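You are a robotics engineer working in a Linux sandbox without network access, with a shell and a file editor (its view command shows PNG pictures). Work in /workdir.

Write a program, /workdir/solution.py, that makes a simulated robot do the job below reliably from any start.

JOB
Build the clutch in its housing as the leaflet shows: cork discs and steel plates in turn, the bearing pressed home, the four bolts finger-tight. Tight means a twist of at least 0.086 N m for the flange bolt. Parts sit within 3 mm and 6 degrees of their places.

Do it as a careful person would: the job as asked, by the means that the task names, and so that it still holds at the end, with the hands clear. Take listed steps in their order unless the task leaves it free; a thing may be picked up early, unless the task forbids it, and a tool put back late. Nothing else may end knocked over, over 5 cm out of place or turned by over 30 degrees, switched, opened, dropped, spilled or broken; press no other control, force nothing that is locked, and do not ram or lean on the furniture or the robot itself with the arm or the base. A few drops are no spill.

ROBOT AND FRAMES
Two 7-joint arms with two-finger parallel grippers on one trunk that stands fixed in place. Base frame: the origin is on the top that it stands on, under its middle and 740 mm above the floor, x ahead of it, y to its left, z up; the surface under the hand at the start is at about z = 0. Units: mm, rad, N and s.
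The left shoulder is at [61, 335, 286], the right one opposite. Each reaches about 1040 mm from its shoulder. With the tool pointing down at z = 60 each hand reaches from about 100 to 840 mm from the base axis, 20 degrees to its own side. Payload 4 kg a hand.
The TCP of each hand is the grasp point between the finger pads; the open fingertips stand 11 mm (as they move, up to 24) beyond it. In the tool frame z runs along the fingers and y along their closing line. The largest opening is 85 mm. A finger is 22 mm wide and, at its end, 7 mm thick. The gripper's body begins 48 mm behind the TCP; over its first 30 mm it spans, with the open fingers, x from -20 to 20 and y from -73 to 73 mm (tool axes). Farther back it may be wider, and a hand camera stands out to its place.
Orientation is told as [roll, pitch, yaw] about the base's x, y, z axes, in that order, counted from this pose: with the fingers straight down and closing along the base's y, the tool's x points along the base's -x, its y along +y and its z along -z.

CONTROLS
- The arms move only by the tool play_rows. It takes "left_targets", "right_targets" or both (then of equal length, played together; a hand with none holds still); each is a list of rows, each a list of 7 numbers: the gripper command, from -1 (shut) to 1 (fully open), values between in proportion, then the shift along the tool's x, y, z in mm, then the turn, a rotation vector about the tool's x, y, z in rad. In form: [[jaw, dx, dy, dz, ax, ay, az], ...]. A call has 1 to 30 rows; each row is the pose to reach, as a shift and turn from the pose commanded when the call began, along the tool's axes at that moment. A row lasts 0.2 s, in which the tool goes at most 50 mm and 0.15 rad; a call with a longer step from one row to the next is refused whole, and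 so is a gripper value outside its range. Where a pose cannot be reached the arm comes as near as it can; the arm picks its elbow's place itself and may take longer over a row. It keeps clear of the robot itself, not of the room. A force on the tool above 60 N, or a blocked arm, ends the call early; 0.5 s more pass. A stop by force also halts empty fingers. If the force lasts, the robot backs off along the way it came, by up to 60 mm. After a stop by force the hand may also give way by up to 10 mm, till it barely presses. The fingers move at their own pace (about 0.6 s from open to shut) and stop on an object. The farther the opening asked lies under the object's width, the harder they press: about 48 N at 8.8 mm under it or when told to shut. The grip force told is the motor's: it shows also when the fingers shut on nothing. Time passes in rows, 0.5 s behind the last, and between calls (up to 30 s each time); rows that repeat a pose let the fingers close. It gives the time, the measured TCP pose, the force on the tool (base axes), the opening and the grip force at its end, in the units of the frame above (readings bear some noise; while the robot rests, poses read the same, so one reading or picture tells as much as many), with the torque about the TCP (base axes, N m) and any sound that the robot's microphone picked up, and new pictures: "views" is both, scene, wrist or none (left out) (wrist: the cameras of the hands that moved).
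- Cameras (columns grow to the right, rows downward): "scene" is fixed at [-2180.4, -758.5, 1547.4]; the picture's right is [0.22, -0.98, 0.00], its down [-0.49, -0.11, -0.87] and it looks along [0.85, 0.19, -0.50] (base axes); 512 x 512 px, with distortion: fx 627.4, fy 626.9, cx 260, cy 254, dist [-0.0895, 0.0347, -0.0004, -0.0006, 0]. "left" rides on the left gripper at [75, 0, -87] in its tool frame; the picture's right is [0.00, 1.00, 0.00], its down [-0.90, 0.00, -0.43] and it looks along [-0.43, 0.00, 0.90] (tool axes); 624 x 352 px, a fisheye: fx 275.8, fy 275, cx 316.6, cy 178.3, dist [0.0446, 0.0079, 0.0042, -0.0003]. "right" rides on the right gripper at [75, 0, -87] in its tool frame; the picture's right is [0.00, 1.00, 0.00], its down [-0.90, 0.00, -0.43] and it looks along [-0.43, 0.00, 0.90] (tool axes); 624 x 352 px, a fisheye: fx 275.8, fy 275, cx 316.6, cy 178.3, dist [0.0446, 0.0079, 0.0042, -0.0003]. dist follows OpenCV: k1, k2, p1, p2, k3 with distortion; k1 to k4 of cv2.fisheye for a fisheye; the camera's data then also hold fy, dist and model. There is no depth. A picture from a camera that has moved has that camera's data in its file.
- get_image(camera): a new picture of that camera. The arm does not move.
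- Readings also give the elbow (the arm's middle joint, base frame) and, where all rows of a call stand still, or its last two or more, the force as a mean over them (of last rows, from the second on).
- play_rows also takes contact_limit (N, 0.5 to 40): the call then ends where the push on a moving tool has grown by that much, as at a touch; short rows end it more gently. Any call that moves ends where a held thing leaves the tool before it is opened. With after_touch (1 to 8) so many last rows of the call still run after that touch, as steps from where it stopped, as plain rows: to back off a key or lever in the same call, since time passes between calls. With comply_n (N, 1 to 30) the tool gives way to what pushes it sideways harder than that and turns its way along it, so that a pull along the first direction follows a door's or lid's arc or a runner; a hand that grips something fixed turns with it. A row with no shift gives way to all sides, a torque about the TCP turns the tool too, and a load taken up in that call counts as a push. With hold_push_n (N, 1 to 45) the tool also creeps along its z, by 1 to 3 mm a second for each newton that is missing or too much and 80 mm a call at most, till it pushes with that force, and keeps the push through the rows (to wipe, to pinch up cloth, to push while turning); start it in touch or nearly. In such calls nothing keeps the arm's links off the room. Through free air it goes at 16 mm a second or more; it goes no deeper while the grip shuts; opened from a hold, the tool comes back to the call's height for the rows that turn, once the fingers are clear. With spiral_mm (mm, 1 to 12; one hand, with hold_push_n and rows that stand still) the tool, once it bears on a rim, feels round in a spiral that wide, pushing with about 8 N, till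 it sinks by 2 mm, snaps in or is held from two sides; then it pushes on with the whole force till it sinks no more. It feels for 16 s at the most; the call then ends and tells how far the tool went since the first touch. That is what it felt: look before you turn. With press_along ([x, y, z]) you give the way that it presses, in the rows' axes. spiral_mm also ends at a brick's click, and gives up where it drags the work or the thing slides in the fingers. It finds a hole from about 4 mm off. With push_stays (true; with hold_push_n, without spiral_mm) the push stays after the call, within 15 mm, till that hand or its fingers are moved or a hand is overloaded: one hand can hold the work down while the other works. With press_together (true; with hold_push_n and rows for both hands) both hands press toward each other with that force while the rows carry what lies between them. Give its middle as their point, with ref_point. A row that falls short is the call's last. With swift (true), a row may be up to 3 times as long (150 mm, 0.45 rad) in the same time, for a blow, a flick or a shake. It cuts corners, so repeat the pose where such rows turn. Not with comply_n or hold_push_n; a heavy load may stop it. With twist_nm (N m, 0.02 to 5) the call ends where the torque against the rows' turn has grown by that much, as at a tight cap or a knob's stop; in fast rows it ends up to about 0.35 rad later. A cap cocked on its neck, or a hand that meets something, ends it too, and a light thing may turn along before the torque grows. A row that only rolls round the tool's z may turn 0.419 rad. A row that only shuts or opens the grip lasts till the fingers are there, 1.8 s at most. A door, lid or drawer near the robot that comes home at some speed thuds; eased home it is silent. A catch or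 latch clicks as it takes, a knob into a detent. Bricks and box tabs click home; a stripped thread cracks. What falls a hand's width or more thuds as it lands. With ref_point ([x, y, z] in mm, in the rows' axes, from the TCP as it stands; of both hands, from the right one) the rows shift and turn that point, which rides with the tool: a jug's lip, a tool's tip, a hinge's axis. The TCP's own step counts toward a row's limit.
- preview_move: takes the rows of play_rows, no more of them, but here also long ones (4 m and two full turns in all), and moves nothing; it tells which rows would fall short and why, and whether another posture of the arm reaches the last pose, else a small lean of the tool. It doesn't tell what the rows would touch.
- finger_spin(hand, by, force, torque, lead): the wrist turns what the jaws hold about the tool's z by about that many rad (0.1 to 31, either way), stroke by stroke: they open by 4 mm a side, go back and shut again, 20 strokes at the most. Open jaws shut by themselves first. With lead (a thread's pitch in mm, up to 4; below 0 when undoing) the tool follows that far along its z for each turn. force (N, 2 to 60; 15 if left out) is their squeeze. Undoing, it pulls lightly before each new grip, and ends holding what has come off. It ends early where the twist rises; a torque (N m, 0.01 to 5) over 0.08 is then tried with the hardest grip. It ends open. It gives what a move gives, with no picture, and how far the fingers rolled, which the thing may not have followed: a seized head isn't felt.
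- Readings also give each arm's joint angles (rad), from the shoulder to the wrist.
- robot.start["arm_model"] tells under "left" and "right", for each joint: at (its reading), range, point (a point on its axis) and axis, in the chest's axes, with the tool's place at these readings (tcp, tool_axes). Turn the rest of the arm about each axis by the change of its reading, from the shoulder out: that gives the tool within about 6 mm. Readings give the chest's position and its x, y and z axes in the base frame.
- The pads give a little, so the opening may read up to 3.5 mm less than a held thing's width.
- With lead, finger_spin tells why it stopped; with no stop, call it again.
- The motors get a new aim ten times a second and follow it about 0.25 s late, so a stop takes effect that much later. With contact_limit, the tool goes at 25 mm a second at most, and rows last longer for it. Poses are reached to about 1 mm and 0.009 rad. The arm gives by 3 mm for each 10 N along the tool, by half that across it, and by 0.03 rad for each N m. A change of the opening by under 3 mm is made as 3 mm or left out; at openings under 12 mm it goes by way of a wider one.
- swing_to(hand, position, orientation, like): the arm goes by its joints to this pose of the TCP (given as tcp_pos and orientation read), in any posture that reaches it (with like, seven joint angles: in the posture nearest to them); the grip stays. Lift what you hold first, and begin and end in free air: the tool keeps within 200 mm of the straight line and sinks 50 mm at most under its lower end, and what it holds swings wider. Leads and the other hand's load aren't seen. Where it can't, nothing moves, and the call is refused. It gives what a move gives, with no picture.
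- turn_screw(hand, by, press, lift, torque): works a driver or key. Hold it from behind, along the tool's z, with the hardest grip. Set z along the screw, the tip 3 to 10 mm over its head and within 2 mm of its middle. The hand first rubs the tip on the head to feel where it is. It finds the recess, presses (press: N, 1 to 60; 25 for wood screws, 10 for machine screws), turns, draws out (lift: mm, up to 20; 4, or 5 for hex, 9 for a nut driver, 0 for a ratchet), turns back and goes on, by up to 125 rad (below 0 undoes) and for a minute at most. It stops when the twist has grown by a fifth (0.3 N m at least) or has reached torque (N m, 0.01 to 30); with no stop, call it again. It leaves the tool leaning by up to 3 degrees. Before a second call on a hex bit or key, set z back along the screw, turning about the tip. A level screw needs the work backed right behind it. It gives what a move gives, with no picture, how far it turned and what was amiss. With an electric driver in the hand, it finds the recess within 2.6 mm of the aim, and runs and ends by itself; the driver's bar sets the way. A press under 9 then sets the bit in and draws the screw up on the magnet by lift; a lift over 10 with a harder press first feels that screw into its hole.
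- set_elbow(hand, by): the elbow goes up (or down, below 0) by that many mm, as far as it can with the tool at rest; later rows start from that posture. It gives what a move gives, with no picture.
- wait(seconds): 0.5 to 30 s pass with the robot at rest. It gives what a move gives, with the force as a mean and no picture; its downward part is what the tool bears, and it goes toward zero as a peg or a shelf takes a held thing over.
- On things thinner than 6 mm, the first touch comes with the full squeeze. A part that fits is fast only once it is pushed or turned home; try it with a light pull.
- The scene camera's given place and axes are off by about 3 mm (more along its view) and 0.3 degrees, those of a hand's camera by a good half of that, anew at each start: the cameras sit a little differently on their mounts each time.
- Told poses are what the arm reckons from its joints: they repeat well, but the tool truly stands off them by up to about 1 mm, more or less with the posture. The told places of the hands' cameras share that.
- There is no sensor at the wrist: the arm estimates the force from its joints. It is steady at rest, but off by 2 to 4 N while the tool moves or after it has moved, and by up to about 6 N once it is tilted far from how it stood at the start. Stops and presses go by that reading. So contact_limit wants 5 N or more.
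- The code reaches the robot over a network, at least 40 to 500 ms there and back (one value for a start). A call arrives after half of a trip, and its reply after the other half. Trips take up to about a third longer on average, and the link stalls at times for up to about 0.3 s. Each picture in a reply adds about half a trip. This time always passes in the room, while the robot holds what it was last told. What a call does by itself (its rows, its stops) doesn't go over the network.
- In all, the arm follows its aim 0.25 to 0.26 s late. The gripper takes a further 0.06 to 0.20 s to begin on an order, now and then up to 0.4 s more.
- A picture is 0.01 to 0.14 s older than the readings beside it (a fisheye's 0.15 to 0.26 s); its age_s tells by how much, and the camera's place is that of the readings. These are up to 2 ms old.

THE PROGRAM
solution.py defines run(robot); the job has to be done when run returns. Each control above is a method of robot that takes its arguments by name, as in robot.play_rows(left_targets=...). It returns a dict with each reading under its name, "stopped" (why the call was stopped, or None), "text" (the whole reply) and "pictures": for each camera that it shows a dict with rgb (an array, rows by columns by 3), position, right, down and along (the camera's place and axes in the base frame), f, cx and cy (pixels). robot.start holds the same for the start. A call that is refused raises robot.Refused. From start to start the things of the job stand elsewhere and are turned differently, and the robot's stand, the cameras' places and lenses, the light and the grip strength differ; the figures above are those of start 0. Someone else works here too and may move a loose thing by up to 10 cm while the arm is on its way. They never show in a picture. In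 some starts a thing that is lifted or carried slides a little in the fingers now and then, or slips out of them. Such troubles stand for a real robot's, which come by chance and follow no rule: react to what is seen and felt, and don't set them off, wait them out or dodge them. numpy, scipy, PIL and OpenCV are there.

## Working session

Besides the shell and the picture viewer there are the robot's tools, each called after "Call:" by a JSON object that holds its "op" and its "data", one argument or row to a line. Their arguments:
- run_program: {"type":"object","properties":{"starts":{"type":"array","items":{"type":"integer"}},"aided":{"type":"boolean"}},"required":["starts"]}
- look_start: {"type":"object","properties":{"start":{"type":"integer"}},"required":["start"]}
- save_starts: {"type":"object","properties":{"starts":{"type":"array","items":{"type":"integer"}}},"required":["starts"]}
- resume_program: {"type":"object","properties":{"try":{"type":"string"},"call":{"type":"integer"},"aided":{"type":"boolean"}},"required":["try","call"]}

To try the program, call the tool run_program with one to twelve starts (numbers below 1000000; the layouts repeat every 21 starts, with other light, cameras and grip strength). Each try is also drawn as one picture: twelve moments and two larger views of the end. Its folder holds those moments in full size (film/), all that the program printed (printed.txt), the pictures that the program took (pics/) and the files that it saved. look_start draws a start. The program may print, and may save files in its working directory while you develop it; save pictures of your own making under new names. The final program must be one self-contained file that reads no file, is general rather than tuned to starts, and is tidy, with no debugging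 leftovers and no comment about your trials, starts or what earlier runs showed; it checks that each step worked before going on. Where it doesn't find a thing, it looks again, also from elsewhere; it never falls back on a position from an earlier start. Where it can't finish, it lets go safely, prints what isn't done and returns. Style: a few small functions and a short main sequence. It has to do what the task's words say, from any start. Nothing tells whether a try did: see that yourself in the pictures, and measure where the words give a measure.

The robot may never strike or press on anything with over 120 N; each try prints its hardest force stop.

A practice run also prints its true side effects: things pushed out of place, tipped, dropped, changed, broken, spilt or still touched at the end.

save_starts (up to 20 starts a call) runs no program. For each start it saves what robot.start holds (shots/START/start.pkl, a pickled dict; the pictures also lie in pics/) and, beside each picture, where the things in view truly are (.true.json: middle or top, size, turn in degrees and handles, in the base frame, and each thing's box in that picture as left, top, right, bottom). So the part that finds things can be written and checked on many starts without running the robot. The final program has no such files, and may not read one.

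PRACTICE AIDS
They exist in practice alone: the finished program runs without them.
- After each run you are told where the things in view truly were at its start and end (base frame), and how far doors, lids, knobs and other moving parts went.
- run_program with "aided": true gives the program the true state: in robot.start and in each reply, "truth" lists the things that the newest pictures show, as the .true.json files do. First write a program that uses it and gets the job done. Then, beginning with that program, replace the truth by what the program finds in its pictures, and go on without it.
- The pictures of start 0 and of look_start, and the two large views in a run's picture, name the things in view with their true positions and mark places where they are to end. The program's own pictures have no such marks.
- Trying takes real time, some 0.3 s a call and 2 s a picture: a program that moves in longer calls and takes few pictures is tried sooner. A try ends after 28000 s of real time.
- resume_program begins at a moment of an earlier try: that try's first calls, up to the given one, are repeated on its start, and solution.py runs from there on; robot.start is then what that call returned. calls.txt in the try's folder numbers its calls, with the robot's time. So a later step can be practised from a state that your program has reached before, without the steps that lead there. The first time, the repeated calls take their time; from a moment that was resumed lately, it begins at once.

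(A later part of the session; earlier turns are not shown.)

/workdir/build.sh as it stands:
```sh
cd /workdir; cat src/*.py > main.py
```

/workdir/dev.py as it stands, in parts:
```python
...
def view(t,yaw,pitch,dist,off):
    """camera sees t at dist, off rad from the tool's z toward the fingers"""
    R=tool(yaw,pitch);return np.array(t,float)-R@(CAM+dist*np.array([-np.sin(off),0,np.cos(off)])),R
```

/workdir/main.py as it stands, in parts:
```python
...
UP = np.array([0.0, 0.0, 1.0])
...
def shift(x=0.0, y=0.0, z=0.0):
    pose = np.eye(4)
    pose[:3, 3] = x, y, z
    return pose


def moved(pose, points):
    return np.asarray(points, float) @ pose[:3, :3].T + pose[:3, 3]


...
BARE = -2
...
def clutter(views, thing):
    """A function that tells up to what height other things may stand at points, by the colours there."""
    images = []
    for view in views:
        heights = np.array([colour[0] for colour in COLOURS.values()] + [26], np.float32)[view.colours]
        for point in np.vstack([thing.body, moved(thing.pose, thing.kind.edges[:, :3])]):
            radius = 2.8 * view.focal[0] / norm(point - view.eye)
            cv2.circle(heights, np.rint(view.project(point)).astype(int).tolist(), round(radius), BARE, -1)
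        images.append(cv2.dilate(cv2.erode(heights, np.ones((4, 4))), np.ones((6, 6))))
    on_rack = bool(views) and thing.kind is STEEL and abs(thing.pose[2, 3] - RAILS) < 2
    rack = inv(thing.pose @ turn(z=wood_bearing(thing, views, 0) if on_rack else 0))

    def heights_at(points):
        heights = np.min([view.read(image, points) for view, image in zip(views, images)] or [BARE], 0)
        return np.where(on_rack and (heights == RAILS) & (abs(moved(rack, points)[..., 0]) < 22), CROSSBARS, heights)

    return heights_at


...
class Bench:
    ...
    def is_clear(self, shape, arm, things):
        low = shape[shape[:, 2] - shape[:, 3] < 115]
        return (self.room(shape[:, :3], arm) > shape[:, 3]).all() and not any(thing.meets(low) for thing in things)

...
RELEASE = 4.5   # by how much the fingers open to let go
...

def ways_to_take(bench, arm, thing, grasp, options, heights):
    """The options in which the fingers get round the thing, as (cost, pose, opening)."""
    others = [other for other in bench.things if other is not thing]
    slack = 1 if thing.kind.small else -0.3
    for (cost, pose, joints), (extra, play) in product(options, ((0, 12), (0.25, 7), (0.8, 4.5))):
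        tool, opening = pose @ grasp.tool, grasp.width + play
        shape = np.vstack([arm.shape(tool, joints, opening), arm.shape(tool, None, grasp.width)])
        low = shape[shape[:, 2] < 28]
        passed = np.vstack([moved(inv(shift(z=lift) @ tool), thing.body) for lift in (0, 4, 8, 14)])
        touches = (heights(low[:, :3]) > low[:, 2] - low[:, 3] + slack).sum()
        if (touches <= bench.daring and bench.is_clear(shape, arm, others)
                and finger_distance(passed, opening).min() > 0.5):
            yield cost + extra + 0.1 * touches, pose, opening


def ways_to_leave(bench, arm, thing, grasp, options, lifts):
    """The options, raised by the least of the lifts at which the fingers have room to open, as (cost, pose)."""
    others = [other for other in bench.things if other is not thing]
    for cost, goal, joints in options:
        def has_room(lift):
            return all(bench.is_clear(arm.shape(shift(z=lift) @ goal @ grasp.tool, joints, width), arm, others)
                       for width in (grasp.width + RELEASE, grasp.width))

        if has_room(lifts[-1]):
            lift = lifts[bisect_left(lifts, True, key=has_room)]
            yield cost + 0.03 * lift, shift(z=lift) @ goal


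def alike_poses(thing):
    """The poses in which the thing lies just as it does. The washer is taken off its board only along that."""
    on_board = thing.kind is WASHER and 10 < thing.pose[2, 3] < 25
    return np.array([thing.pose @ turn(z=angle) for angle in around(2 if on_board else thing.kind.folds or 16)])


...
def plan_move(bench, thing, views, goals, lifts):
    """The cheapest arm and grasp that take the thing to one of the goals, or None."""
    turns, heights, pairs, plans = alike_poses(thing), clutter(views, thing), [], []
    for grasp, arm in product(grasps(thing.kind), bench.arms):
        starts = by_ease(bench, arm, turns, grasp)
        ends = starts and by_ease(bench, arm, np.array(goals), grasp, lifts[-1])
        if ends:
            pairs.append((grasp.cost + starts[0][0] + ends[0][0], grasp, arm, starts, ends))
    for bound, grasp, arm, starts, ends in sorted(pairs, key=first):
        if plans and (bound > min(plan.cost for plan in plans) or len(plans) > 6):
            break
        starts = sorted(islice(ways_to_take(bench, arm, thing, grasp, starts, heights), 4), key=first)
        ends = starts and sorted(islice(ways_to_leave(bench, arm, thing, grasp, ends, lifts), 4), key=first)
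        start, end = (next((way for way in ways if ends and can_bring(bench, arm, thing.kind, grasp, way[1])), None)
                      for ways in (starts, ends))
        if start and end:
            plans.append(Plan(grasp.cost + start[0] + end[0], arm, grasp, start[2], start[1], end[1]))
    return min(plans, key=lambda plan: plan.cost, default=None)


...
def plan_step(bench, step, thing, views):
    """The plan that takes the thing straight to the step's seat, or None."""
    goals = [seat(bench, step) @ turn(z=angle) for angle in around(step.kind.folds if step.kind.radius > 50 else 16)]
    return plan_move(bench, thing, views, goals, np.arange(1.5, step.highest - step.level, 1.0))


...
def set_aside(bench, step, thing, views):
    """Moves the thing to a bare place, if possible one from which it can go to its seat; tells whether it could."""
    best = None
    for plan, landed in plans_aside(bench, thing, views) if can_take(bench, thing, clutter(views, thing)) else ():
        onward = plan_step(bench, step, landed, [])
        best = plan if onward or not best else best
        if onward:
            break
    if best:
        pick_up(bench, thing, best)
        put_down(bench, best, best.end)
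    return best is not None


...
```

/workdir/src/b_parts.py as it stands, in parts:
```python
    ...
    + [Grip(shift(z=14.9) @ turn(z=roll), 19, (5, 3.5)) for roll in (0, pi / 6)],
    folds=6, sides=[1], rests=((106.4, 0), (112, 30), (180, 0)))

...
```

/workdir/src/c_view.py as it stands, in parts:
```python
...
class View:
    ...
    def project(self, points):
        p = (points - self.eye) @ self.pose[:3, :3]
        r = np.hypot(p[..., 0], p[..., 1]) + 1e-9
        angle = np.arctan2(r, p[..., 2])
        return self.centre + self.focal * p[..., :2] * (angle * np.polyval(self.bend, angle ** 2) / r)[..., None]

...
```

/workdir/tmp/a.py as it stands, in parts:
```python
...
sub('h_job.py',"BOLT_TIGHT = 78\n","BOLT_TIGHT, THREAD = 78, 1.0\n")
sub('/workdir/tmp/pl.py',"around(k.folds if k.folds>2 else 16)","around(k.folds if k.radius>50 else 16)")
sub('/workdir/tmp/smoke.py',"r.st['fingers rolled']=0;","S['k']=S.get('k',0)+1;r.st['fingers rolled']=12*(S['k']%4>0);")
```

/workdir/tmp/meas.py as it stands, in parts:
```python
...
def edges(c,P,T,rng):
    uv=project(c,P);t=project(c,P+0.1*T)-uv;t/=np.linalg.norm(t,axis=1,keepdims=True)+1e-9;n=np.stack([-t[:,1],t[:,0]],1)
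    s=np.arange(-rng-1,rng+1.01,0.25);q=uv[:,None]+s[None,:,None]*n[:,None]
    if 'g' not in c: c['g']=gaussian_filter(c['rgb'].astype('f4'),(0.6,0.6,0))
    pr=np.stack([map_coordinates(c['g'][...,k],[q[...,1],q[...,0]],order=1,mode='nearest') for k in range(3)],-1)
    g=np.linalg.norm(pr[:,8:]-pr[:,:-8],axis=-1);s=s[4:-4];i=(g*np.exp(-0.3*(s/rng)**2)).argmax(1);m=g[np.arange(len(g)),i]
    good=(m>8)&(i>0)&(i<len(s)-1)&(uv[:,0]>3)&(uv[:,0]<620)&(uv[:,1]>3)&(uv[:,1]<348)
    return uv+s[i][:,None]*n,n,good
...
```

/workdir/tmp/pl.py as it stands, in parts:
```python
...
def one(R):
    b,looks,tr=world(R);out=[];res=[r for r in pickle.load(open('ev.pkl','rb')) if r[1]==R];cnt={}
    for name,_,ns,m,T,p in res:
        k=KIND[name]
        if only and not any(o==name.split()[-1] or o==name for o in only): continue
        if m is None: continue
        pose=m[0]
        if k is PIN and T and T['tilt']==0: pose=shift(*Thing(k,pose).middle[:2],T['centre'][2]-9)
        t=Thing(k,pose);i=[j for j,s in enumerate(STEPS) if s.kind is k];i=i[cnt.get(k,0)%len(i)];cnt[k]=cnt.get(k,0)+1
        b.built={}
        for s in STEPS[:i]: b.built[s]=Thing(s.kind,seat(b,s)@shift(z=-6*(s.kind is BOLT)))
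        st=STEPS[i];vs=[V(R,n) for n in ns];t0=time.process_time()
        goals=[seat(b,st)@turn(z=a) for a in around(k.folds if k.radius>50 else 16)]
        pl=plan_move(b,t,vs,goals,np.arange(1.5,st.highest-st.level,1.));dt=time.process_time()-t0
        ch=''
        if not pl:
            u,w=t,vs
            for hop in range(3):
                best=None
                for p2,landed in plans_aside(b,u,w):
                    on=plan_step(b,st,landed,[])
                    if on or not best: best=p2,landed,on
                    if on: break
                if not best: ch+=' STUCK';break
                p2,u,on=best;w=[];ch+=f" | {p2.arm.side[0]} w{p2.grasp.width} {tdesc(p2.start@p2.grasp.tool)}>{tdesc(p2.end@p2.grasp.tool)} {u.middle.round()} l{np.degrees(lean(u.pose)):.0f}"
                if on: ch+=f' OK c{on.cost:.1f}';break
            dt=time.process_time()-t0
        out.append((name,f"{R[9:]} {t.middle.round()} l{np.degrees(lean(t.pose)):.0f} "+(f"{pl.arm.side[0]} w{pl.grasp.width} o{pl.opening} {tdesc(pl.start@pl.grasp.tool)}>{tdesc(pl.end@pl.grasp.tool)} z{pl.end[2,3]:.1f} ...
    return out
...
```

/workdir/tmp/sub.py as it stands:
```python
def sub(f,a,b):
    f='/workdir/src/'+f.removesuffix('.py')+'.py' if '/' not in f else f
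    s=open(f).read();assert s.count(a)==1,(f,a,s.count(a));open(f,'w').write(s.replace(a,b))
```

Call:
{"op": "run_program", "data": {
  "starts": [328,330,331,332],
  "aided": true
}}

```text
start 328: the program ran to its end; ended at 558 s after 326 calls; force stops 0; side effects: none; picture: runs/031_start328/film.png
truly, at the start (base frame, mm): thrust washer middle [418.0, 425.0, 18.0], turned -90.0 degrees; clutch centre middle [484.0, 0.0, 27.0], turned -81.0 degrees; cork disc middle [246.0, 165.0, 14.0], turned -78.0 degrees; plain steel plate middle [271.0, -163.0, 13.0], turned -84.0 degrees; cork disc middle [246.0, 315.0, 14.0], turned -60.0 degrees; plain steel plate middle [269.0, -313.0, 13.0], turned -70.0 degrees; cork disc middle [396.0, 165.0, 14.0], turned -42.0 degrees; plain steel plate middle [421.0, -165.0, 13.0], turned -56.0 degrees; cork disc middle [396.0, 315.0, 14.0], turned -24.0 degrees; spring plate middle [292.0, -225.0, 23.0], turned -55.0 degrees; lifter pin middle [570.0, -250.0, 9.0], turned 70.0 degrees; green spring middle [262.0, 480.0, 12.0], turned 19.0 degrees; green spring middle [226.0, 541.0, 12.0], turned 88.0 degrees; green spring middle [180.0, 469.0, 12.0], turned -68.0 degrees; green spring middle [515.0, 269.0, 12.0], turned -133.0 degrees; release bearing middle [540.0, -441.0, 5.0], turned -6.0 degrees
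truly, at the end (base frame, mm): thrust washer middle [418.0, 425.0, 18.0], turned -90.0 degrees; clutch centre middle [276.0, 0.0, 65.0], turned -90.0 degrees; cork disc middle [246.0, 165.0, 14.0], turned -78.0 degrees; plain steel plate middle [271.0, -163.0, 13.0], turned -84.0 degrees; cork disc middle [246.0, 315.0, 14.0], turned -60.0 degrees; plain steel plate middle [269.0, -313.0, 13.0], turned -70.0 degrees; cork disc middle [396.0, 165.0, 14.0], turned -42.0 degrees; plain steel plate middle [421.0, -165.0, 13.0], turned -56.0 degrees; cork disc middle [396.0, 315.0, 14.0], turned -24.0 degrees; spring plate middle [292.0, -225.0, 23.0], turned -55.0 degrees; lifter pin middle [570.0, -250.0, 9.0], turned 70.0 degrees; green spring middle [262.0, 480.0, 12.0], turned 19.0 degrees; green spring middle [226.0, 541.0, 12.0], turned 88.0 degrees; green spring middle [180.0, 469.0, 12.0], turned -68.0 degrees; green spring middle [515.0, 269.0, 12.0], turned -133.0 degrees; release bearing middle [540.0, -441.0, 5.0], turned -6.0 degrees
The clutch is built.

start 330: the program ran to its end; ended at 672 s after 330 calls; force stops 0; side effects: none; picture: runs/031_start330/film.png
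truly, at the start (base frame, mm): thrust washer middle [418.0, 225.0, 18.0], turned -90.0 degrees; clutch centre middle [424.0, -199.0, 27.0], turned -81.0 degrees; cork disc middle [246.0, -35.0, 14.0], turned -78.0 degrees; plain steel plate middle [246.0, -365.0, 13.0], turned -83.0 degrees; cork disc middle [246.0, 115.0, 14.0], turned -60.0 degrees; plain steel plate middle [246.0, -515.0, 13.0], turned -69.0 degrees; cork disc middle [396.0, -35.0, 14.0], turned -42.0 degrees; plain steel plate middle [396.0, -365.0, 13.0], turned -55.0 degrees; cork disc middle [396.0, 115.0, 14.0], turned -24.0 degrees; spring plate middle [251.0, -722.0, 9.0], turned -83.0 degrees; lifter pin middle [459.0, -530.0, 9.0], turned -142.0 degrees; green spring middle [517.0, 183.0, 12.0], turned -140.0 degrees; green spring middle [43.0, 74.0, 12.0], turned -170.0 degrees; green spring middle [285.0, 354.0, 12.0], turned -122.0 degrees; green spring middle [107.0, 140.0, 12.0], turned 5.0 degrees; release bearing middle [345.0, -686.0, 5.0], turned 30.0 degrees
truly, at the end (base frame, mm): thrust washer middle [418.0, 225.0, 18.0], turned -90.0 degrees; clutch centre middle [276.0, -200.0, 65.0], turned -89.0 degrees; cork disc middle [238.0, -35.0, 14.0], turned -72.0 degrees; plain steel plate middle [246.0, -365.0, 13.0], turned -83.0 degrees; cork disc middle [249.0, 115.0, 14.0], turned -59.0 degrees; plain steel plate middle [246.0, -515.0, 13.0], turned -69.0 degrees; cork disc middle [401.0, -32.0, 14.0], turned -41.0 degrees; plain steel plate middle [396.0, -365.0, 13.0], turned -55.0 degrees; cork disc middle [399.0, 117.0, 14.0], turned -23.0 degrees; spring plate middle [251.0, -722.0, 9.0], turned -83.0 degrees; lifter pin middle [459.0, -530.0, 9.0], turned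 -142.0 degrees; green spring middle [517.0, 183.0, 12.0], turned -140.0 degrees; green spring middle [285.0, 354.0, 12.0], turned -122.0 degrees; release bearing middle [345.0, -686.0, 5.0], turned 30.0 degrees; flange bolt middle [259.0, -218.0, 96.0], turned -88.0 degrees; flange bolt middle [258.0, -183.0, 96.0], turned 74.0 degrees
The clutch is built.

start 331: the program ran to its end; ended at 955 s after 508 calls; force stops 0; side effects: none; picture: runs/031_start331/film.png
truly, at the start (base frame, mm): thrust washer middle [418.0, 325.0, 18.0], turned -90.0 degrees; clutch centre middle [428.0, -109.0, 27.0], turned -72.0 degrees; cork disc middle [246.0, 65.0, 14.0], turned -78.0 degrees; plain steel plate middle [266.0, -265.0, 13.0], turned -84.0 degrees; cork disc middle [246.0, 215.0, 14.0], turned -60.0 degrees; plain steel plate middle [264.0, -415.0, 13.0], turned -70.0 degrees; cork disc middle [396.0, 65.0, 14.0], turned -42.0 degrees; plain steel plate middle [416.0, -268.0, 13.0], turned -56.0 degrees; cork disc middle [396.0, 215.0, 14.0], turned -24.0 degrees; spring plate middle [283.0, -322.0, 23.0], turned -167.0 degrees; lifter pin middle [443.0, -325.0, 21.0], turned 152.0 degrees; green spring middle [627.0, 204.0, 12.0], turned -153.0 degrees; green spring middle [283.0, 381.0, 12.0], turned 88.0 degrees; green spring middle [515.0, 314.0, 12.0], turned -146.0 degrees; green spring middle [275.0, 334.0, 20.0], turned 162.0 degrees; release bearing middle [466.0, -587.0, 5.0], turned -11.0 degrees
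truly, at the end (base frame, mm): thrust washer middle [418.0, 325.0, 18.0], turned -90.0 degrees; clutch centre middle [276.0, -100.0, 65.0], turned -91.0 degrees; cork disc middle [246.0, 65.0, 14.0], turned -78.0 degrees; plain steel plate middle [266.0, -265.0, 13.0], turned -84.0 degrees; cork disc middle [246.0, 215.0, 14.0], turned -60.0 degrees; plain steel plate middle [264.0, -415.0, 13.0], turned -70.0 degrees; cork disc middle [396.0, 65.0, 14.0], turned -42.0 degrees; plain steel plate middle [416.0, -268.0, 13.0], turned -56.0 degrees; cork disc middle [396.0, 215.0, 14.0], turned -24.0 degrees; spring plate middle [283.0, -322.0, 23.0], turned -167.0 degrees; lifter pin middle [443.0, -325.0, 21.0], turned 152.0 degrees; green spring middle [627.0, 204.0, 12.0], turned -153.0 degrees; green spring middle [283.0, 381.0, 12.0], turned 88.0 degrees; green spring middle [515.0, 314.0, 12.0], turned -146.0 degrees; green spring middle [275.0, 334.0, 20.0], turned 162.0 degrees; release bearing middle [466.0, -587.0, 5.0], turned -11.0 degrees
The clutch is built.

start 332: the program ran to its end; ended at 2003 s after 985 calls; force stops 0; side effects: none; picture: runs/031_start332/film.png
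truly, at the start (base frame, mm): thrust washer middle [418.0, 425.0, 18.0], turned -90.0 degrees; clutch centre middle [438.0, 8.0, 27.0], turned -88.0 degrees; cork disc middle [246.0, 165.0, 14.0], turned -78.0 degrees; plain steel plate middle [276.0, -159.0, 13.0], turned -83.0 degrees; cork disc middle [246.0, 315.0, 14.0], turned -60.0 degrees; plain steel plate middle [276.0, -309.0, 13.0], turned -69.0 degrees; cork disc middle [396.0, 165.0, 14.0], turned -42.0 degrees; plain steel plate middle [426.0, -159.0, 13.0], turned -55.0 degrees; cork disc middle [396.0, 315.0, 14.0], turned -24.0 degrees; spring plate middle [242.0, -129.0, 22.0], turned 29.0 degrees; lifter pin middle [527.0, -207.0, 9.0], turned -147.0 degrees; green spring middle [65.0, 439.0, 12.0], turned 84.0 degrees; green spring middle [170.0, 525.0, 12.0], turned -136.0 degrees; green spring middle [339.0, 527.0, 12.0], turned -137.0 degrees; green spring middle [548.0, 282.0, 12.0], turned -123.0 degrees; release bearing middle [527.0, -108.0, 5.0], turned 178.0 degrees
truly, at the end (base frame, mm): thrust washer middle [418.0, 425.0, 18.0], turned -90.0 degrees; clutch centre middle [276.0, 0.0, 65.0], turned -90.0 degrees; cork disc middle [246.0, 165.0, 14.0], turned -78.0 degrees; plain steel plate middle [276.0, -159.0, 13.0], turned -83.0 degrees; cork disc middle [246.0, 315.0, 14.0], turned -60.0 degrees; plain steel plate middle [276.0, -309.0, 13.0], turned -69.0 degrees; cork disc middle [396.0, 165.0, 14.0], turned -42.0 degrees; plain steel plate middle [426.0, -159.0, 13.0], turned -55.0 degrees; cork disc middle [396.0, 315.0, 14.0], turned -24.0 degrees; spring plate middle [242.0, -129.0, 22.0], turned 29.0 degrees; green spring middle [170.0, 525.0, 12.0], turned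 -136.0 degrees; green spring middle [339.0, 527.0, 12.0], turned -137.0 degrees; green spring middle [548.0, 282.0, 12.0], turned -123.0 degrees; plate rest middle [351.0, -232.0, 6.0], turned -90.0 degrees; disc rest middle [321.0, 238.0, 6.0], turned -90.0 degrees
```

```bash
cd /workdir; ./lg '031_start3[23][80]' 180 2000 'recognise|plan [lr]|TROUBLE|put down|DRAG|!|HOME' 30 | cut -c1-135;  ./lg '031_start331' 180 2000 'recognise|TROUBLE|DRAG|!|HOME' 30 | cut -c1-150
```

```text
[215] put down [522. 118. 13.]
[228] recognise bolt [513. 112. 14.] [31, 32, 33] bolt [513.8 105.2 10.3] lean 112.0 yaw -39.1 s0.68 TRUE [514.0, 105.0, 10.0] yaw -105
[228] plan right w19 o31 tip0.0 tilt52>tilt60u end[292.5 17.7 85.7] c3.0 0.6s
[283] HOME
[326] recognise bolt [122. -430. 19.] [39, 40, 41] bolt [117.9 -430. 10.2] lean 106.4 yaw 67.9 s0.64 TRUE [118.0, -430.0, 10.0] yaw -11
[326] plan right w19 o31 tip0.4 tilt46u>tilt60 end[259.2 -16.9 85.7] c3.9 0.3s
[398] HOME
[412] recognise bolt [268. -484. 19.] [47, 48, 49] bolt [262.3 -492.9 10.2] lean 106.4 yaw 176.3 s0.73 TRUE [262.0, -493.0, 10.0] yaw -
[412] plan right w19 o31 tip0.4 tilt46u>tilt60 end[258.6 17. 85.7] c3.7 0.9s
[473] HOME
[487] recognise bolt [520. -298. 19.] [55, 56, 57] bolt [526.1 -302.8 10.2] lean 106.4 yaw -106.6 s0.77 TRUE [526.0, -302.0, 10.0] yaw 
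[487] plan right w19 o31 tip1.0 tilt16u>tilt90 end[293.2 -16.2 85.7] c3.1 0.8s
[558] HOME
[219] HOME
[239] recognise bolt [148. -676. 19.] [30, 31, 32] bolt [147.9 -675. 10.2] lean 106.4 yaw 29.1 s0.61 TRUE [147.0, -675.0, 10.0] yaw -15
[239] plan right w19 o31 tip1.0 tilt16u>tilt90 end[292.6 -182.2 85.4] c3.3 1.1s
[330] HOME
[348] recognise bolt [456. -708. 19.] [38, 39, 40] bolt [457.1 -705.2 10.2] lean 106.4 yaw 152.9 s0.68 TRUE [457.0, -706.0, 10.0] yaw -
[348] plan right w19 o31 tip1.0 tilt16u>tilt90 end[258.9 -216.4 85.4] c3.1 0.6s
[425] HOME
[452] recognise bolt [526. -550. 19.] [46, 47, 48] bolt [531.9 -552.7 10.2] lean 106.4 yaw -105.4 s0.74 TRUE [532.0, -552.0, 10.0] yaw 
[452] plan right w19 o31 tip-0.2 tilt16>tilt90u end[258.6 -182.5 85.4] c3.2 0.7s
[518] ! right None ['the right tool went since the first touch: [4.1, -1.3, 0.9]'] p [256.2 -167.3 109.5] F [1.2 2.9 5.3] w 18.4
[547] ! right stopped in row 3 (right hand): it sank and bears again, or is held from two sides ['the right tool went since the first t
[566] HOME
[586] recognise bolt [80. -492. 19.] [56, 57, 58] bolt [68.5 -491.8 10.2] lean 106.4 yaw 166.4 s0.65 TRUE [69.0, -491.0, 10.0] yaw -16.
[586] plan right w19 o31 tip0.3 tilt61>tilt45u end[292.8 -216.1 85.4] c3.7 0.6s
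[672] HOME
[198] HOME
[232] recognise bolt [76. -424. 19.] [30, 31, 32] bolt [71.6 -425.1 10.2] lean 106.4 yaw 39.8 s0.66 TRUE [71.0, -425.0, 10.0] yaw -140.0 tilt 107 3.0s
[254] ! right stopped in row 6 (right hand): TOUCH [] p [75.2 -430.9 43. ] F [-0.1 0.1 1.9] w 0.0
[258] DRAG True bolt [71.6 -425.1 10.2] lean 106.4 yaw 39.8 s0.66
[295] recognise bolt [72. -425. 10.] [33, 34, 35] bolt [80.3 -424.5 6.9] lean 62.1 yaw -135.7 s0.79 TRUE [80.0, -425.0, 8.0] yaw -20.0 tilt 63 2.6s
[354] HOME
[370] recognise bolt [256. -612. 19.] [41, 42, 43] bolt [252.1 -617.5 10.2] lean 106.4 yaw 120.5 s0.66 TRUE [252.0, -618.0, 10.0] yaw -59.0 tilt 107 4
[391] DRAG True bolt [252.1 -617.5 10.2] lean 106.4 yaw 120.5 s0.66
[405] recognise bolt [252. -618. 10.] [44, 45, 46] bolt [257. -617.3 10.3] lean 112.0 yaw 50.5 s0.71 TRUE [257.0, -617.0, 10.0] yaw -18.0 tilt 112 4.0
[478] HOME
[494] recognise bolt [312. -608. 19.] [52, 53, 54] bolt [312.7 -620. 10.2] lean 106.4 yaw -64.4 s0.75 TRUE [313.0, -620.0, 10.0] yaw 115.0 tilt 107 4.
[515] DRAG True bolt [312.7 -620. 10.2] lean 106.4 yaw -64.4 s0.75
[534] recognise bolt [313. -620. 10.] [55, 56, 57] bolt [315.5 -614.3 10.3] lean 112.0 yaw -118.0 s0.77 TRUE [315.0, -614.0, 10.0] yaw 62.0 tilt 112 4
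[590] recognise bolt [120. -36. 14.] [59, 60, 61] bolt [116.5 -37.8 10.3] lean 112.0 yaw 34.8 s0.80 TRUE [116.0, -39.0, 10.0] yaw -143.0 tilt 112 4.1s
[676] HOME
[701] recognise bolt [56. -590. 19.] [67, 68, 69] bolt [43.7 -595.3 10.2] lean 106.4 yaw -146.7 s0.88 4.2s
[727] ! right stopped in row 6 (right hand): TOUCH [] p [47.6 -592.9 43.8] F [0.4 -1. 0.5] w 0.0
[730] DRAG True bolt [43.7 -595.3 10.2] lean 106.4 yaw -146.7 s0.88
[744] recognise bolt [44. -595. 10.] [70, 71, 72] bolt [59.3 -587.1 11.9] lean 180.0 yaw -78.8 s0.79 4.3s
[816] recognise bolt [526. 106. 14.] [74, 75, 76] bolt [526.8 104.9 10.3] lean 112.0 yaw 127.9 s0.69 4.3s
[884] recognise bolt [470. -21. 14.] [78, 79, 80] bolt [472. -22.5 10.3] lean 112.0 yaw 132.8 s0.71 TRUE [259.0, -82.0, 96.0] yaw 106.0 tilt 0 5.1s
[955] HOME
```

```bash
cd /workdir; ./lg '031_start332' 180 2100 'recognise|TROUBLE|DRAG|!|HOME|survey|GAVE|CAP' 70 | cut -c1-170
```

```text
[216] HOME
[254] recognise bolt [112. -250. 19.] [30, 31, 32] bolt [108.6 -248.1 10.2] lean 106.4 yaw 17.9 s0.57 TRUE [109.0, -248.0, 10.0] yaw -162.0 tilt 107 2.8s
[283] DRAG True bolt [108.6 -248.1 10.2] lean 106.4 yaw 17.9 s0.57
[322] recognise bolt [109. -248. 10.] [33, 34, 35] bolt [105.9 -244.8 10.3] lean 112.0 yaw -29.8 s0.62 TRUE [105.0, -244.0, 10.0] yaw 151.0 tilt 112 4.0s
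[387] recognise bolt [510. 105. 14.] [37, 38, 39] bolt [531.6 116.4 10.3] lean 112.0 yaw -99.9 s0.64 4.1s
[455] HOME
[476] recognise bolt [596. -442. 19.] [45, 46, 47] bolt [600.9 -440.6 10.2] lean 106.4 yaw 150.2 s0.72 TRUE [601.0, -441.0, 10.0] yaw -30.0 tilt 107 3.7s
[491] ! right stopped in row 6 (right hand): TOUCH [] p [605.3 -433.3 43. ] F [-1.4 1.3 1. ] w 0.0
[494] DRAG True bolt [600.9 -440.6 10.2] lean 106.4 yaw 150.2 s0.72
[510] recognise bolt [601. -441. 10.] [48, 49, 50] bolt [605.3 -438.6 10.3] lean 112.0 yaw 70.4 s0.78 TRUE [605.0, -439.0, 10.0] yaw 4.0 tilt 112 4.5s
[583] HOME
[600] recognise bolt [350. -530. 19.] [56, 57, 58] bolt [355.3 -532.3 10.2] lean 106.4 yaw 33.7 s0.76 TRUE [355.0, -532.0, 10.0] yaw -146.0 tilt 107 4.5s
[626] DRAG True bolt [355.3 -532.3 10.2] lean 106.4 yaw 33.7 s0.76
[644] recognise bolt [355. -532. 10.] [59, 60, 61] bolt [361.8 -530.9 10.3] lean 112.0 yaw -22.0 s0.46 TRUE [361.0, -530.0, 7.0] yaw -16.0 tilt 63 3.9s
[715] NOT HOME
[723] NOT HOME
[734] recognise bolt [261. 18. 70.] [69, 70, 71] bolt [282.1 24.7 53. ] lean 133.3 yaw 31.4 s0.67 TRUE [282.0, 25.0, 54.0] yaw -111.0 tilt 135 11.2s
[734] DRAG False bolt [282.1 24.7 53. ] lean 133.3 yaw 31.4 s0.67
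[734] TROUBLE in build_in no grasp was found for the bolt
[772] NOT HOME
[810] recognise bolt [16. -222. 19.] [74, 75, 76] bolt [3.7 -217.4 10.2] lean 106.4 yaw 124.6 s0.66 TRUE [4.0, -217.0, 10.0] yaw -52.0 tilt 107 4.4s
[899] NOT HOME
[913] recognise bolt [520. 172. 14.] [80, 81, 82] bolt [520.6 172.7 10.2] lean 106.4 yaw -118.8 s0.66 TRUE [520.0, 173.0, 10.0] yaw -20.0 tilt 107 4.5s
[996] HOME
[1013] recognise bolt [420. 438. 19.] [88, 89, 90] None 12.6s
[1040] recognise bolt [426. 412. 19.] [91, 92, 93] None 16.4s
[1040] survey 94
[1157] recognise bolt [410. 436. 19.] [106, 107, 108] None 17.8s
[1190] recognise bolt [410. 412. 19.] [109, 110, 111] None 12.9s
[1216] recognise bolt [426. 412. 19.] [112, 113, 114] None 17.5s
[1216] survey 115
[1359] recognise bolt [342. -24. 19.] [137, 138, 139] None 2.9s
[1377] recognise bolt [204. 44. 27.] [140, 141, 142] None 0.3s
[1405] recognise bolt [426. 430. 27.] [143, 144, 145] None 12.0s
[1430] recognise bolt [412. 436. 19.] [146, 147, 148] None 17.1s
[1461] recognise bolt [422. 410. 19.] [149, 150, 151] None 13.2s
[1490] recognise bolt [200. -50. 19.] [152, 153, 154] None 4.4s
[1490] TROUBLE in find the bolt was not found
[1496] survey 155
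[1594] recognise bolt [424. 436. 19.] [167, 168, 169] None 8.7s
[1617] recognise bolt [426. 412. 19.] [170, 171, 172] None 8.1s
[1617] survey 173
[1756] recognise bolt [200. -2. 19.] [195, 196, 197] None 3.4s
[1773] recognise bolt [344. -24. 19.] [198, 199, 200] None 0.3s
[1788] recognise bolt [206. 40. 27.] [201, 202, 203] None 2.9s
[1819] recognise bolt [426. 430. 27.] [204, 205, 206] None 7.7s
[1842] recognise bolt [204. -46. 27.] [207, 208, 209] None 0.3s
[1860] recognise bolt [410. 436. 19.] [210, 211, 212] None 9.0s
[1860] TROUBLE in find the bolt was not found
[1871] survey 213
[1961] recognise bolt [422. 438. 19.] [225, 226, 227] None 7.8s
[1983] recognise bolt [424. 412. 19.] [228, 229, 230] None 12.3s
[1983] survey 231
[2003] CLOCK CAP
```

```bash
cd /workdir/tmp; (time timeout 280 python3 pl.py > pl_before.txt 2>&1) 2>&1 | grep real; python3 - <<'E'
from sub import sub
sub('b_parts',"rests=((106.4, 0), (112, 30), (180, 0)))","rests=((106.4, 0), (112, 30), (62.5, 0), (180, 0)))")
sub('d_find',"""        for point in np.vstack([thing.body, moved(thing.pose, thing.kind.edges[:, :3])]):
            radius = 2.8 * view.focal[0] / norm(point - view.eye)
            cv2.circle(heights, np.rint(view.project(point)).astype(int).tolist(), round(radius), BARE, -1)
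""","""        for pixel, radius in zip(view.project(own), 2.8 * view.focal[0] / norm(own - view.eye, axis=1)):
            cv2.circle(heights, (round(pixel[0]), round(pixel[1])), round(radius), BARE, -1)
""")
sub('d_find',"""    images = []
""","""    images, own = [], np.vstack([thing.body, moved(thing.pose, thing.kind.edges[:, :3])])
""")
sub('g_plan',"""def ways_to_take(bench""","""def touching(shape, heights, slack):
    \"\"\"At how many of its balls the shape seems to reach into the clutter by more than the slack.\"\"\"
    undersides = shape[:, :3] - shape[:, 3:] * UP
    low = undersides[undersides[:, 2] < 26]
    return (heights(low) > low[:, 2] + slack).sum()


def ways_to_take(bench""")
sub('g_plan',"""        low = shape[shape[:, 2] < 28]
""","")
sub('g_plan',"(heights(low[:, :3]) > low[:, 2] - low[:, 3] + slack).sum()","touching(shape, heights, slack)")
sub('g_plan',"def ways_to_leave(bench, arm, thing, grasp, options, lifts):","def ways_to_leave(bench, arm, thing, grasp, options, lifts, heights):")
sub('g_plan',"""            return all(bench.is_clear(arm.shape(shift(z=lift) @ goal @ grasp.tool, joints, width), arm, others)
                       for width in (grasp.width + RELEASE, grasp.width))
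""","""            shapes = (arm.shape(shift(z=lift) @ goal @ grasp.tool, joints, grasp.width + more) for more in (RELEASE, 0))
            return all(bench.is_clear(shape, arm, others) and touching(shape, heights, 1) <= bench.daring
                       for shape in shapes)
""")
sub('g_plan',"""    turns, heights, pairs, plans = alike_poses(thing), clutter(views, thing), [], []
""","""    near, far = clutter(views, thing), clutter(bench.views, thing)
    turns, pairs, plans = alike_poses(thing), [], []
""")
sub('g_plan',"grasp, starts, heights), 4)","grasp, starts, near), 4)")
sub('g_plan',"grasp, ends, lifts), 4)","grasp, ends, lifts, far), 4)")
sub('h_job',"plan_step(bench, step, landed, [])","plan_step(bench, step, landed, bench.views)")
sub('d_find',"for view, image in zip(views, images)] or [BARE], 0)","for view, image in zip(views, images)], 0)")
sub('d_find',"on_rack = bool(views) and thing.kind","on_rack = thing.kind")
sub('/workdir/tmp/pl.py',"plan_step(b,st,landed,[])","plan_step(b,st,landed,b.views)")
sub('/workdir/tmp/pl.py',"u,on=best;w=[]","u,on=best;w=b.views")
E
cd ..; sh build.sh; cd tmp; (time timeout 290 python3 pl.py > pl_after.txt 2>&1) 2>&1 | grep real; tail -22 pl.py; wc pl_before.txt pl_after.txt
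```

```text
real	3m4.859s
real	4m1.181s
        if not pl:
            u,w=t,vs
            for hop in range(3):
                best=None
                for p2,landed in plans_aside(b,u,w):
                    on=plan_step(b,st,landed,b.views)
                    if on or not best: best=p2,landed,on
                    if on: break
                if not best: ch+=' STUCK';break
                p2,u,on=best;w=b.views;ch+=f" | {p2.arm.side[0]} w{p2.grasp.width} {tdesc(p2.start@p2.grasp.tool)}>{tdesc(p2.end@p2.grasp.tool)} {u.middle.round()} l{np.degrees(lean(u.pose)):.0f}"
                if on: ch+=f' OK c{on.cost:.1f}';break
            dt=time.process_time()-t0
        out.append((name,f"{R[9:]} {t.middle.round()} l{np.degrees(lean(t.pose)):.0f} "+(f"{pl.arm.side[0]} w{pl.grasp.width} o{pl.opening} {tdesc(pl.start@pl.grasp.tool)}>{tdesc(pl.end@pl.grasp.tool)} z{pl.end[2,3]:.1f} c{pl.cost:.1f}" if pl else 'NONE'+ch)+f' {dt:.1f}s',pl.cost if pl else 99))
    return out
if __name__=='__main__':
    print({k.name:len(grasps(k)) for k in KIND.values()})
    res=sum(Pool(2).map(one,RUNS),[])
    for name in KIND:
        rs=sorted([r for r in res if r[0]==name],key=lambda r:r[2])
        if rs:
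            print('==',name,len(rs),'none',sum(r[2]==99 for r in rs))
            for r in rs[-1-sum(r[2]==99 for r in rs):][:13]: print('  ',r[1])
  41  553 2869 pl_before.txt
  41  554 2879 pl_after.txt
  82 1107 5748 total
```

```bash
cd /workdir; wc -l src/*.py; cat solution.py; tail -n 15 tmp/pl_before.txt; echo ----; tail -n 15 tmp/pl_after.txt
```

```text
run 026: 231+ bench pinch; 252+ ring drops on clutch; 273+ small drops on clutch. Full 12-batch = 2.7 real h (bolt threads are slow), without bolts 40 min
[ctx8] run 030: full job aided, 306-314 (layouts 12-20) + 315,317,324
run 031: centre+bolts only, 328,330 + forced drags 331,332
  109 src/a_geometry.py
  181 src/b_parts.py
  222 src/c_view.py
  213 src/d_find.py
  181 src/e_arm.py
  228 src/f_bench.py
  127 src/g_plan.py
  368 src/h_job.py
 1629 total
import sys,os;sys.path.insert(0,'/workdir')
from harness import *
N=int(os.getcwd().split('start')[-1])
M.STEPS[:]=M.STEPS[1:2]+M.STEPS[16:]
M.tighten=lambda b,t:True
chatty();S['cap']=2000
if N in (331,332):
    f=M.build_in;done=set();ot=M.over_top
    if N==332: M.over_top=lambda b,p,o,y,ps=(0,):ot(b,p,o,y,ps[::-1])
    def g(b,s):
        if s.kind is M.BOLT and s not in done:
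            done.add(s);t,v=b.find(s.kind);M.drag_clear(b,t,v)
        return f(b,s)
    M.build_in=g
@guarded
def run(robot): M.run(robot)
   11 [112. 415.  12.] l0 r w16.8 o23.8 tilt45>tilt45 z69.4 c3.2 1.9s
== flange bolt 52 none 12
   4 [ 578. -289.   10.] l106 r w12 o24 tilt16>tilt90u z86.7 c5.2 2.9s
   0 [ 582. -527.   10.] l106 NONE | r w19 tilt14u>tilt14u [472.  12.  10.] l106 OK c3.6 3.6s
   5 [ 205. -426.   10.] l106 NONE | r w19 tilt29>tilt29 [ 516. -118.   10.] l106 OK c3.3 5.4s
   5 [ 135. -270.   10.] l112 NONE | l w19 tilt38>tilt49 [ 516. -118.   10.] l106 OK c3.6 6.0s
   5 [129. -44.  10.] l106 NONE | l w19 tilt14u>tilt14u [ 516. -118.   10.] l106 OK c3.6 5.5s
   9 [  82. -411.   10.] l106 NONE | r w24.981408011140854 tilt44u>tilt14 [348. 242.  10.] l106 OK c3.2 6.3s
   16 [ 313. -620.   10.] l106 NONE | r w19 tilt1>tilt58 [120. -36.  10.] l106 OK c3.0 4.9s
   16 [  44. -596.   10.] l106 NONE | r w19 tilt14>tilt14 [528. 104.  10.] l106 OK c3.4 6.2s
   17 [ 107. -249.   10.] l106 NONE | l w19 tilt44>tilt44 [512. 104.  10.] l106 OK c3.1 6.3s
   17 [   2. -218.   10.] l106 NONE | l w24.981408011140854 tilt61>tilt16 [120. -36.  10.] l106 OK c3.6 4.9s
   18 [ 457. -704.   10.] l106 NONE | r w19 tilt1>tilt1 [474. 124.  10.] l106 OK c3.3 6.4s
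   18 [ 215. -637.   10.] l112 NONE | r w19 tilt8u>tilt31u [474. 124.  10.] l106 OK c3.4 3.6s
   18 [  93. -237.   10.] l106 NONE | l w19 tilt14u>tilt14u [474. 124.  10.] l106 OK c3.9 6.0s
----
   11 [504. 356.   8.] l90 l w16.8 o28.8 tilt15u>tilt75 z84.4 c3.3 2.9s
== flange bolt 52 none 13
   16 [  71. -425.   10.] l106 r w19 o31 tilt61>tilt45u z86.7 c4.3 0.8s
   0 [ 582. -527.   10.] l106 NONE | r w19 tilt14u>tilt14u [482. 162.  10.] l106 OK c2.9 10.5s
   4 [ 578. -289.   10.] l106 NONE | r w19 tilt1>tilt1 [ 532. -102.   10.] l106 OK c3.8 18.3s
   5 [ 205. -426.   10.] l106 NONE | r w19 tilt29>tilt29 [ 516. -118.   10.] l106 OK c3.6 4.8s
   5 [ 135. -270.   10.] l112 NONE | l w19 tilt38>tilt49 [ 516. -118.   10.] l106 OK c3.6 6.7s
   5 [129. -44.  10.] l106 NONE | l w19 tilt14u>tilt14u [ 516. -118.   10.] l106 OK c3.9 6.6s
   9 [  82. -411.   10.] l106 NONE | r w24.981408011140854 tilt44u>tilt14 [348. 242.  10.] l106 OK c3.2 9.3s
   16 [ 313. -620.   10.] l106 NONE | r w19 tilt1>tilt1 [528. 104.  10.] l106 OK c2.7 12.6s
   16 [  44. -596.   10.] l106 NONE | r w19 tilt14>tilt14 [528. 104.  10.] l106 OK c3.5 10.2s
   17 [ 107. -249.   10.] l106 NONE | l w19 tilt44>tilt44 [512. 104.  10.] l106 OK c3.1 10.6s
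   17 [   2. -218.   10.] l106 NONE | l w25.062170103112095 tilt60>tilt8 [512. 104.  10.] l106 OK c4.1 12.7s
   18 [ 457. -704.   10.] l106 NONE | r w19 tilt1>tilt1 [474. 124.  10.] l106 OK c3.4 8.0s
   18 [ 215. -637.   10.] l112 NONE | r w19 tilt8u>tilt31u [474. 124.  10.] l106 OK c3.4 4.8s
```

```bash
cd /workdir; grep -h "==" tmp/pl_before.txt; echo; grep -h "==" tmp/pl_after.txt; grep -c STUCK tmp/pl_before.txt tmp/pl_after.txt; awk 'length>120' main.py | head; nproc
```

```text
== thrust washer 13 none 0
== clutch centre 13 none 0
== cork disc 13 none 0
== steel plate 37 none 3
== spring plate 13 none 0
== bearing 13 none 5
== lifter pin 13 none 2
== spring 51 none 0
== flange bolt 52 none 12

== thrust washer 13 none 0
== clutch centre 13 none 0
== cork disc 13 none 0
== steel plate 37 none 3
== spring plate 13 none 0
== bearing 13 none 5
== lifter pin 13 none 2
== spring 51 none 0
== flange bolt 52 none 13
tmp/pl_before.txt:4
tmp/pl_after.txt:4
2
```

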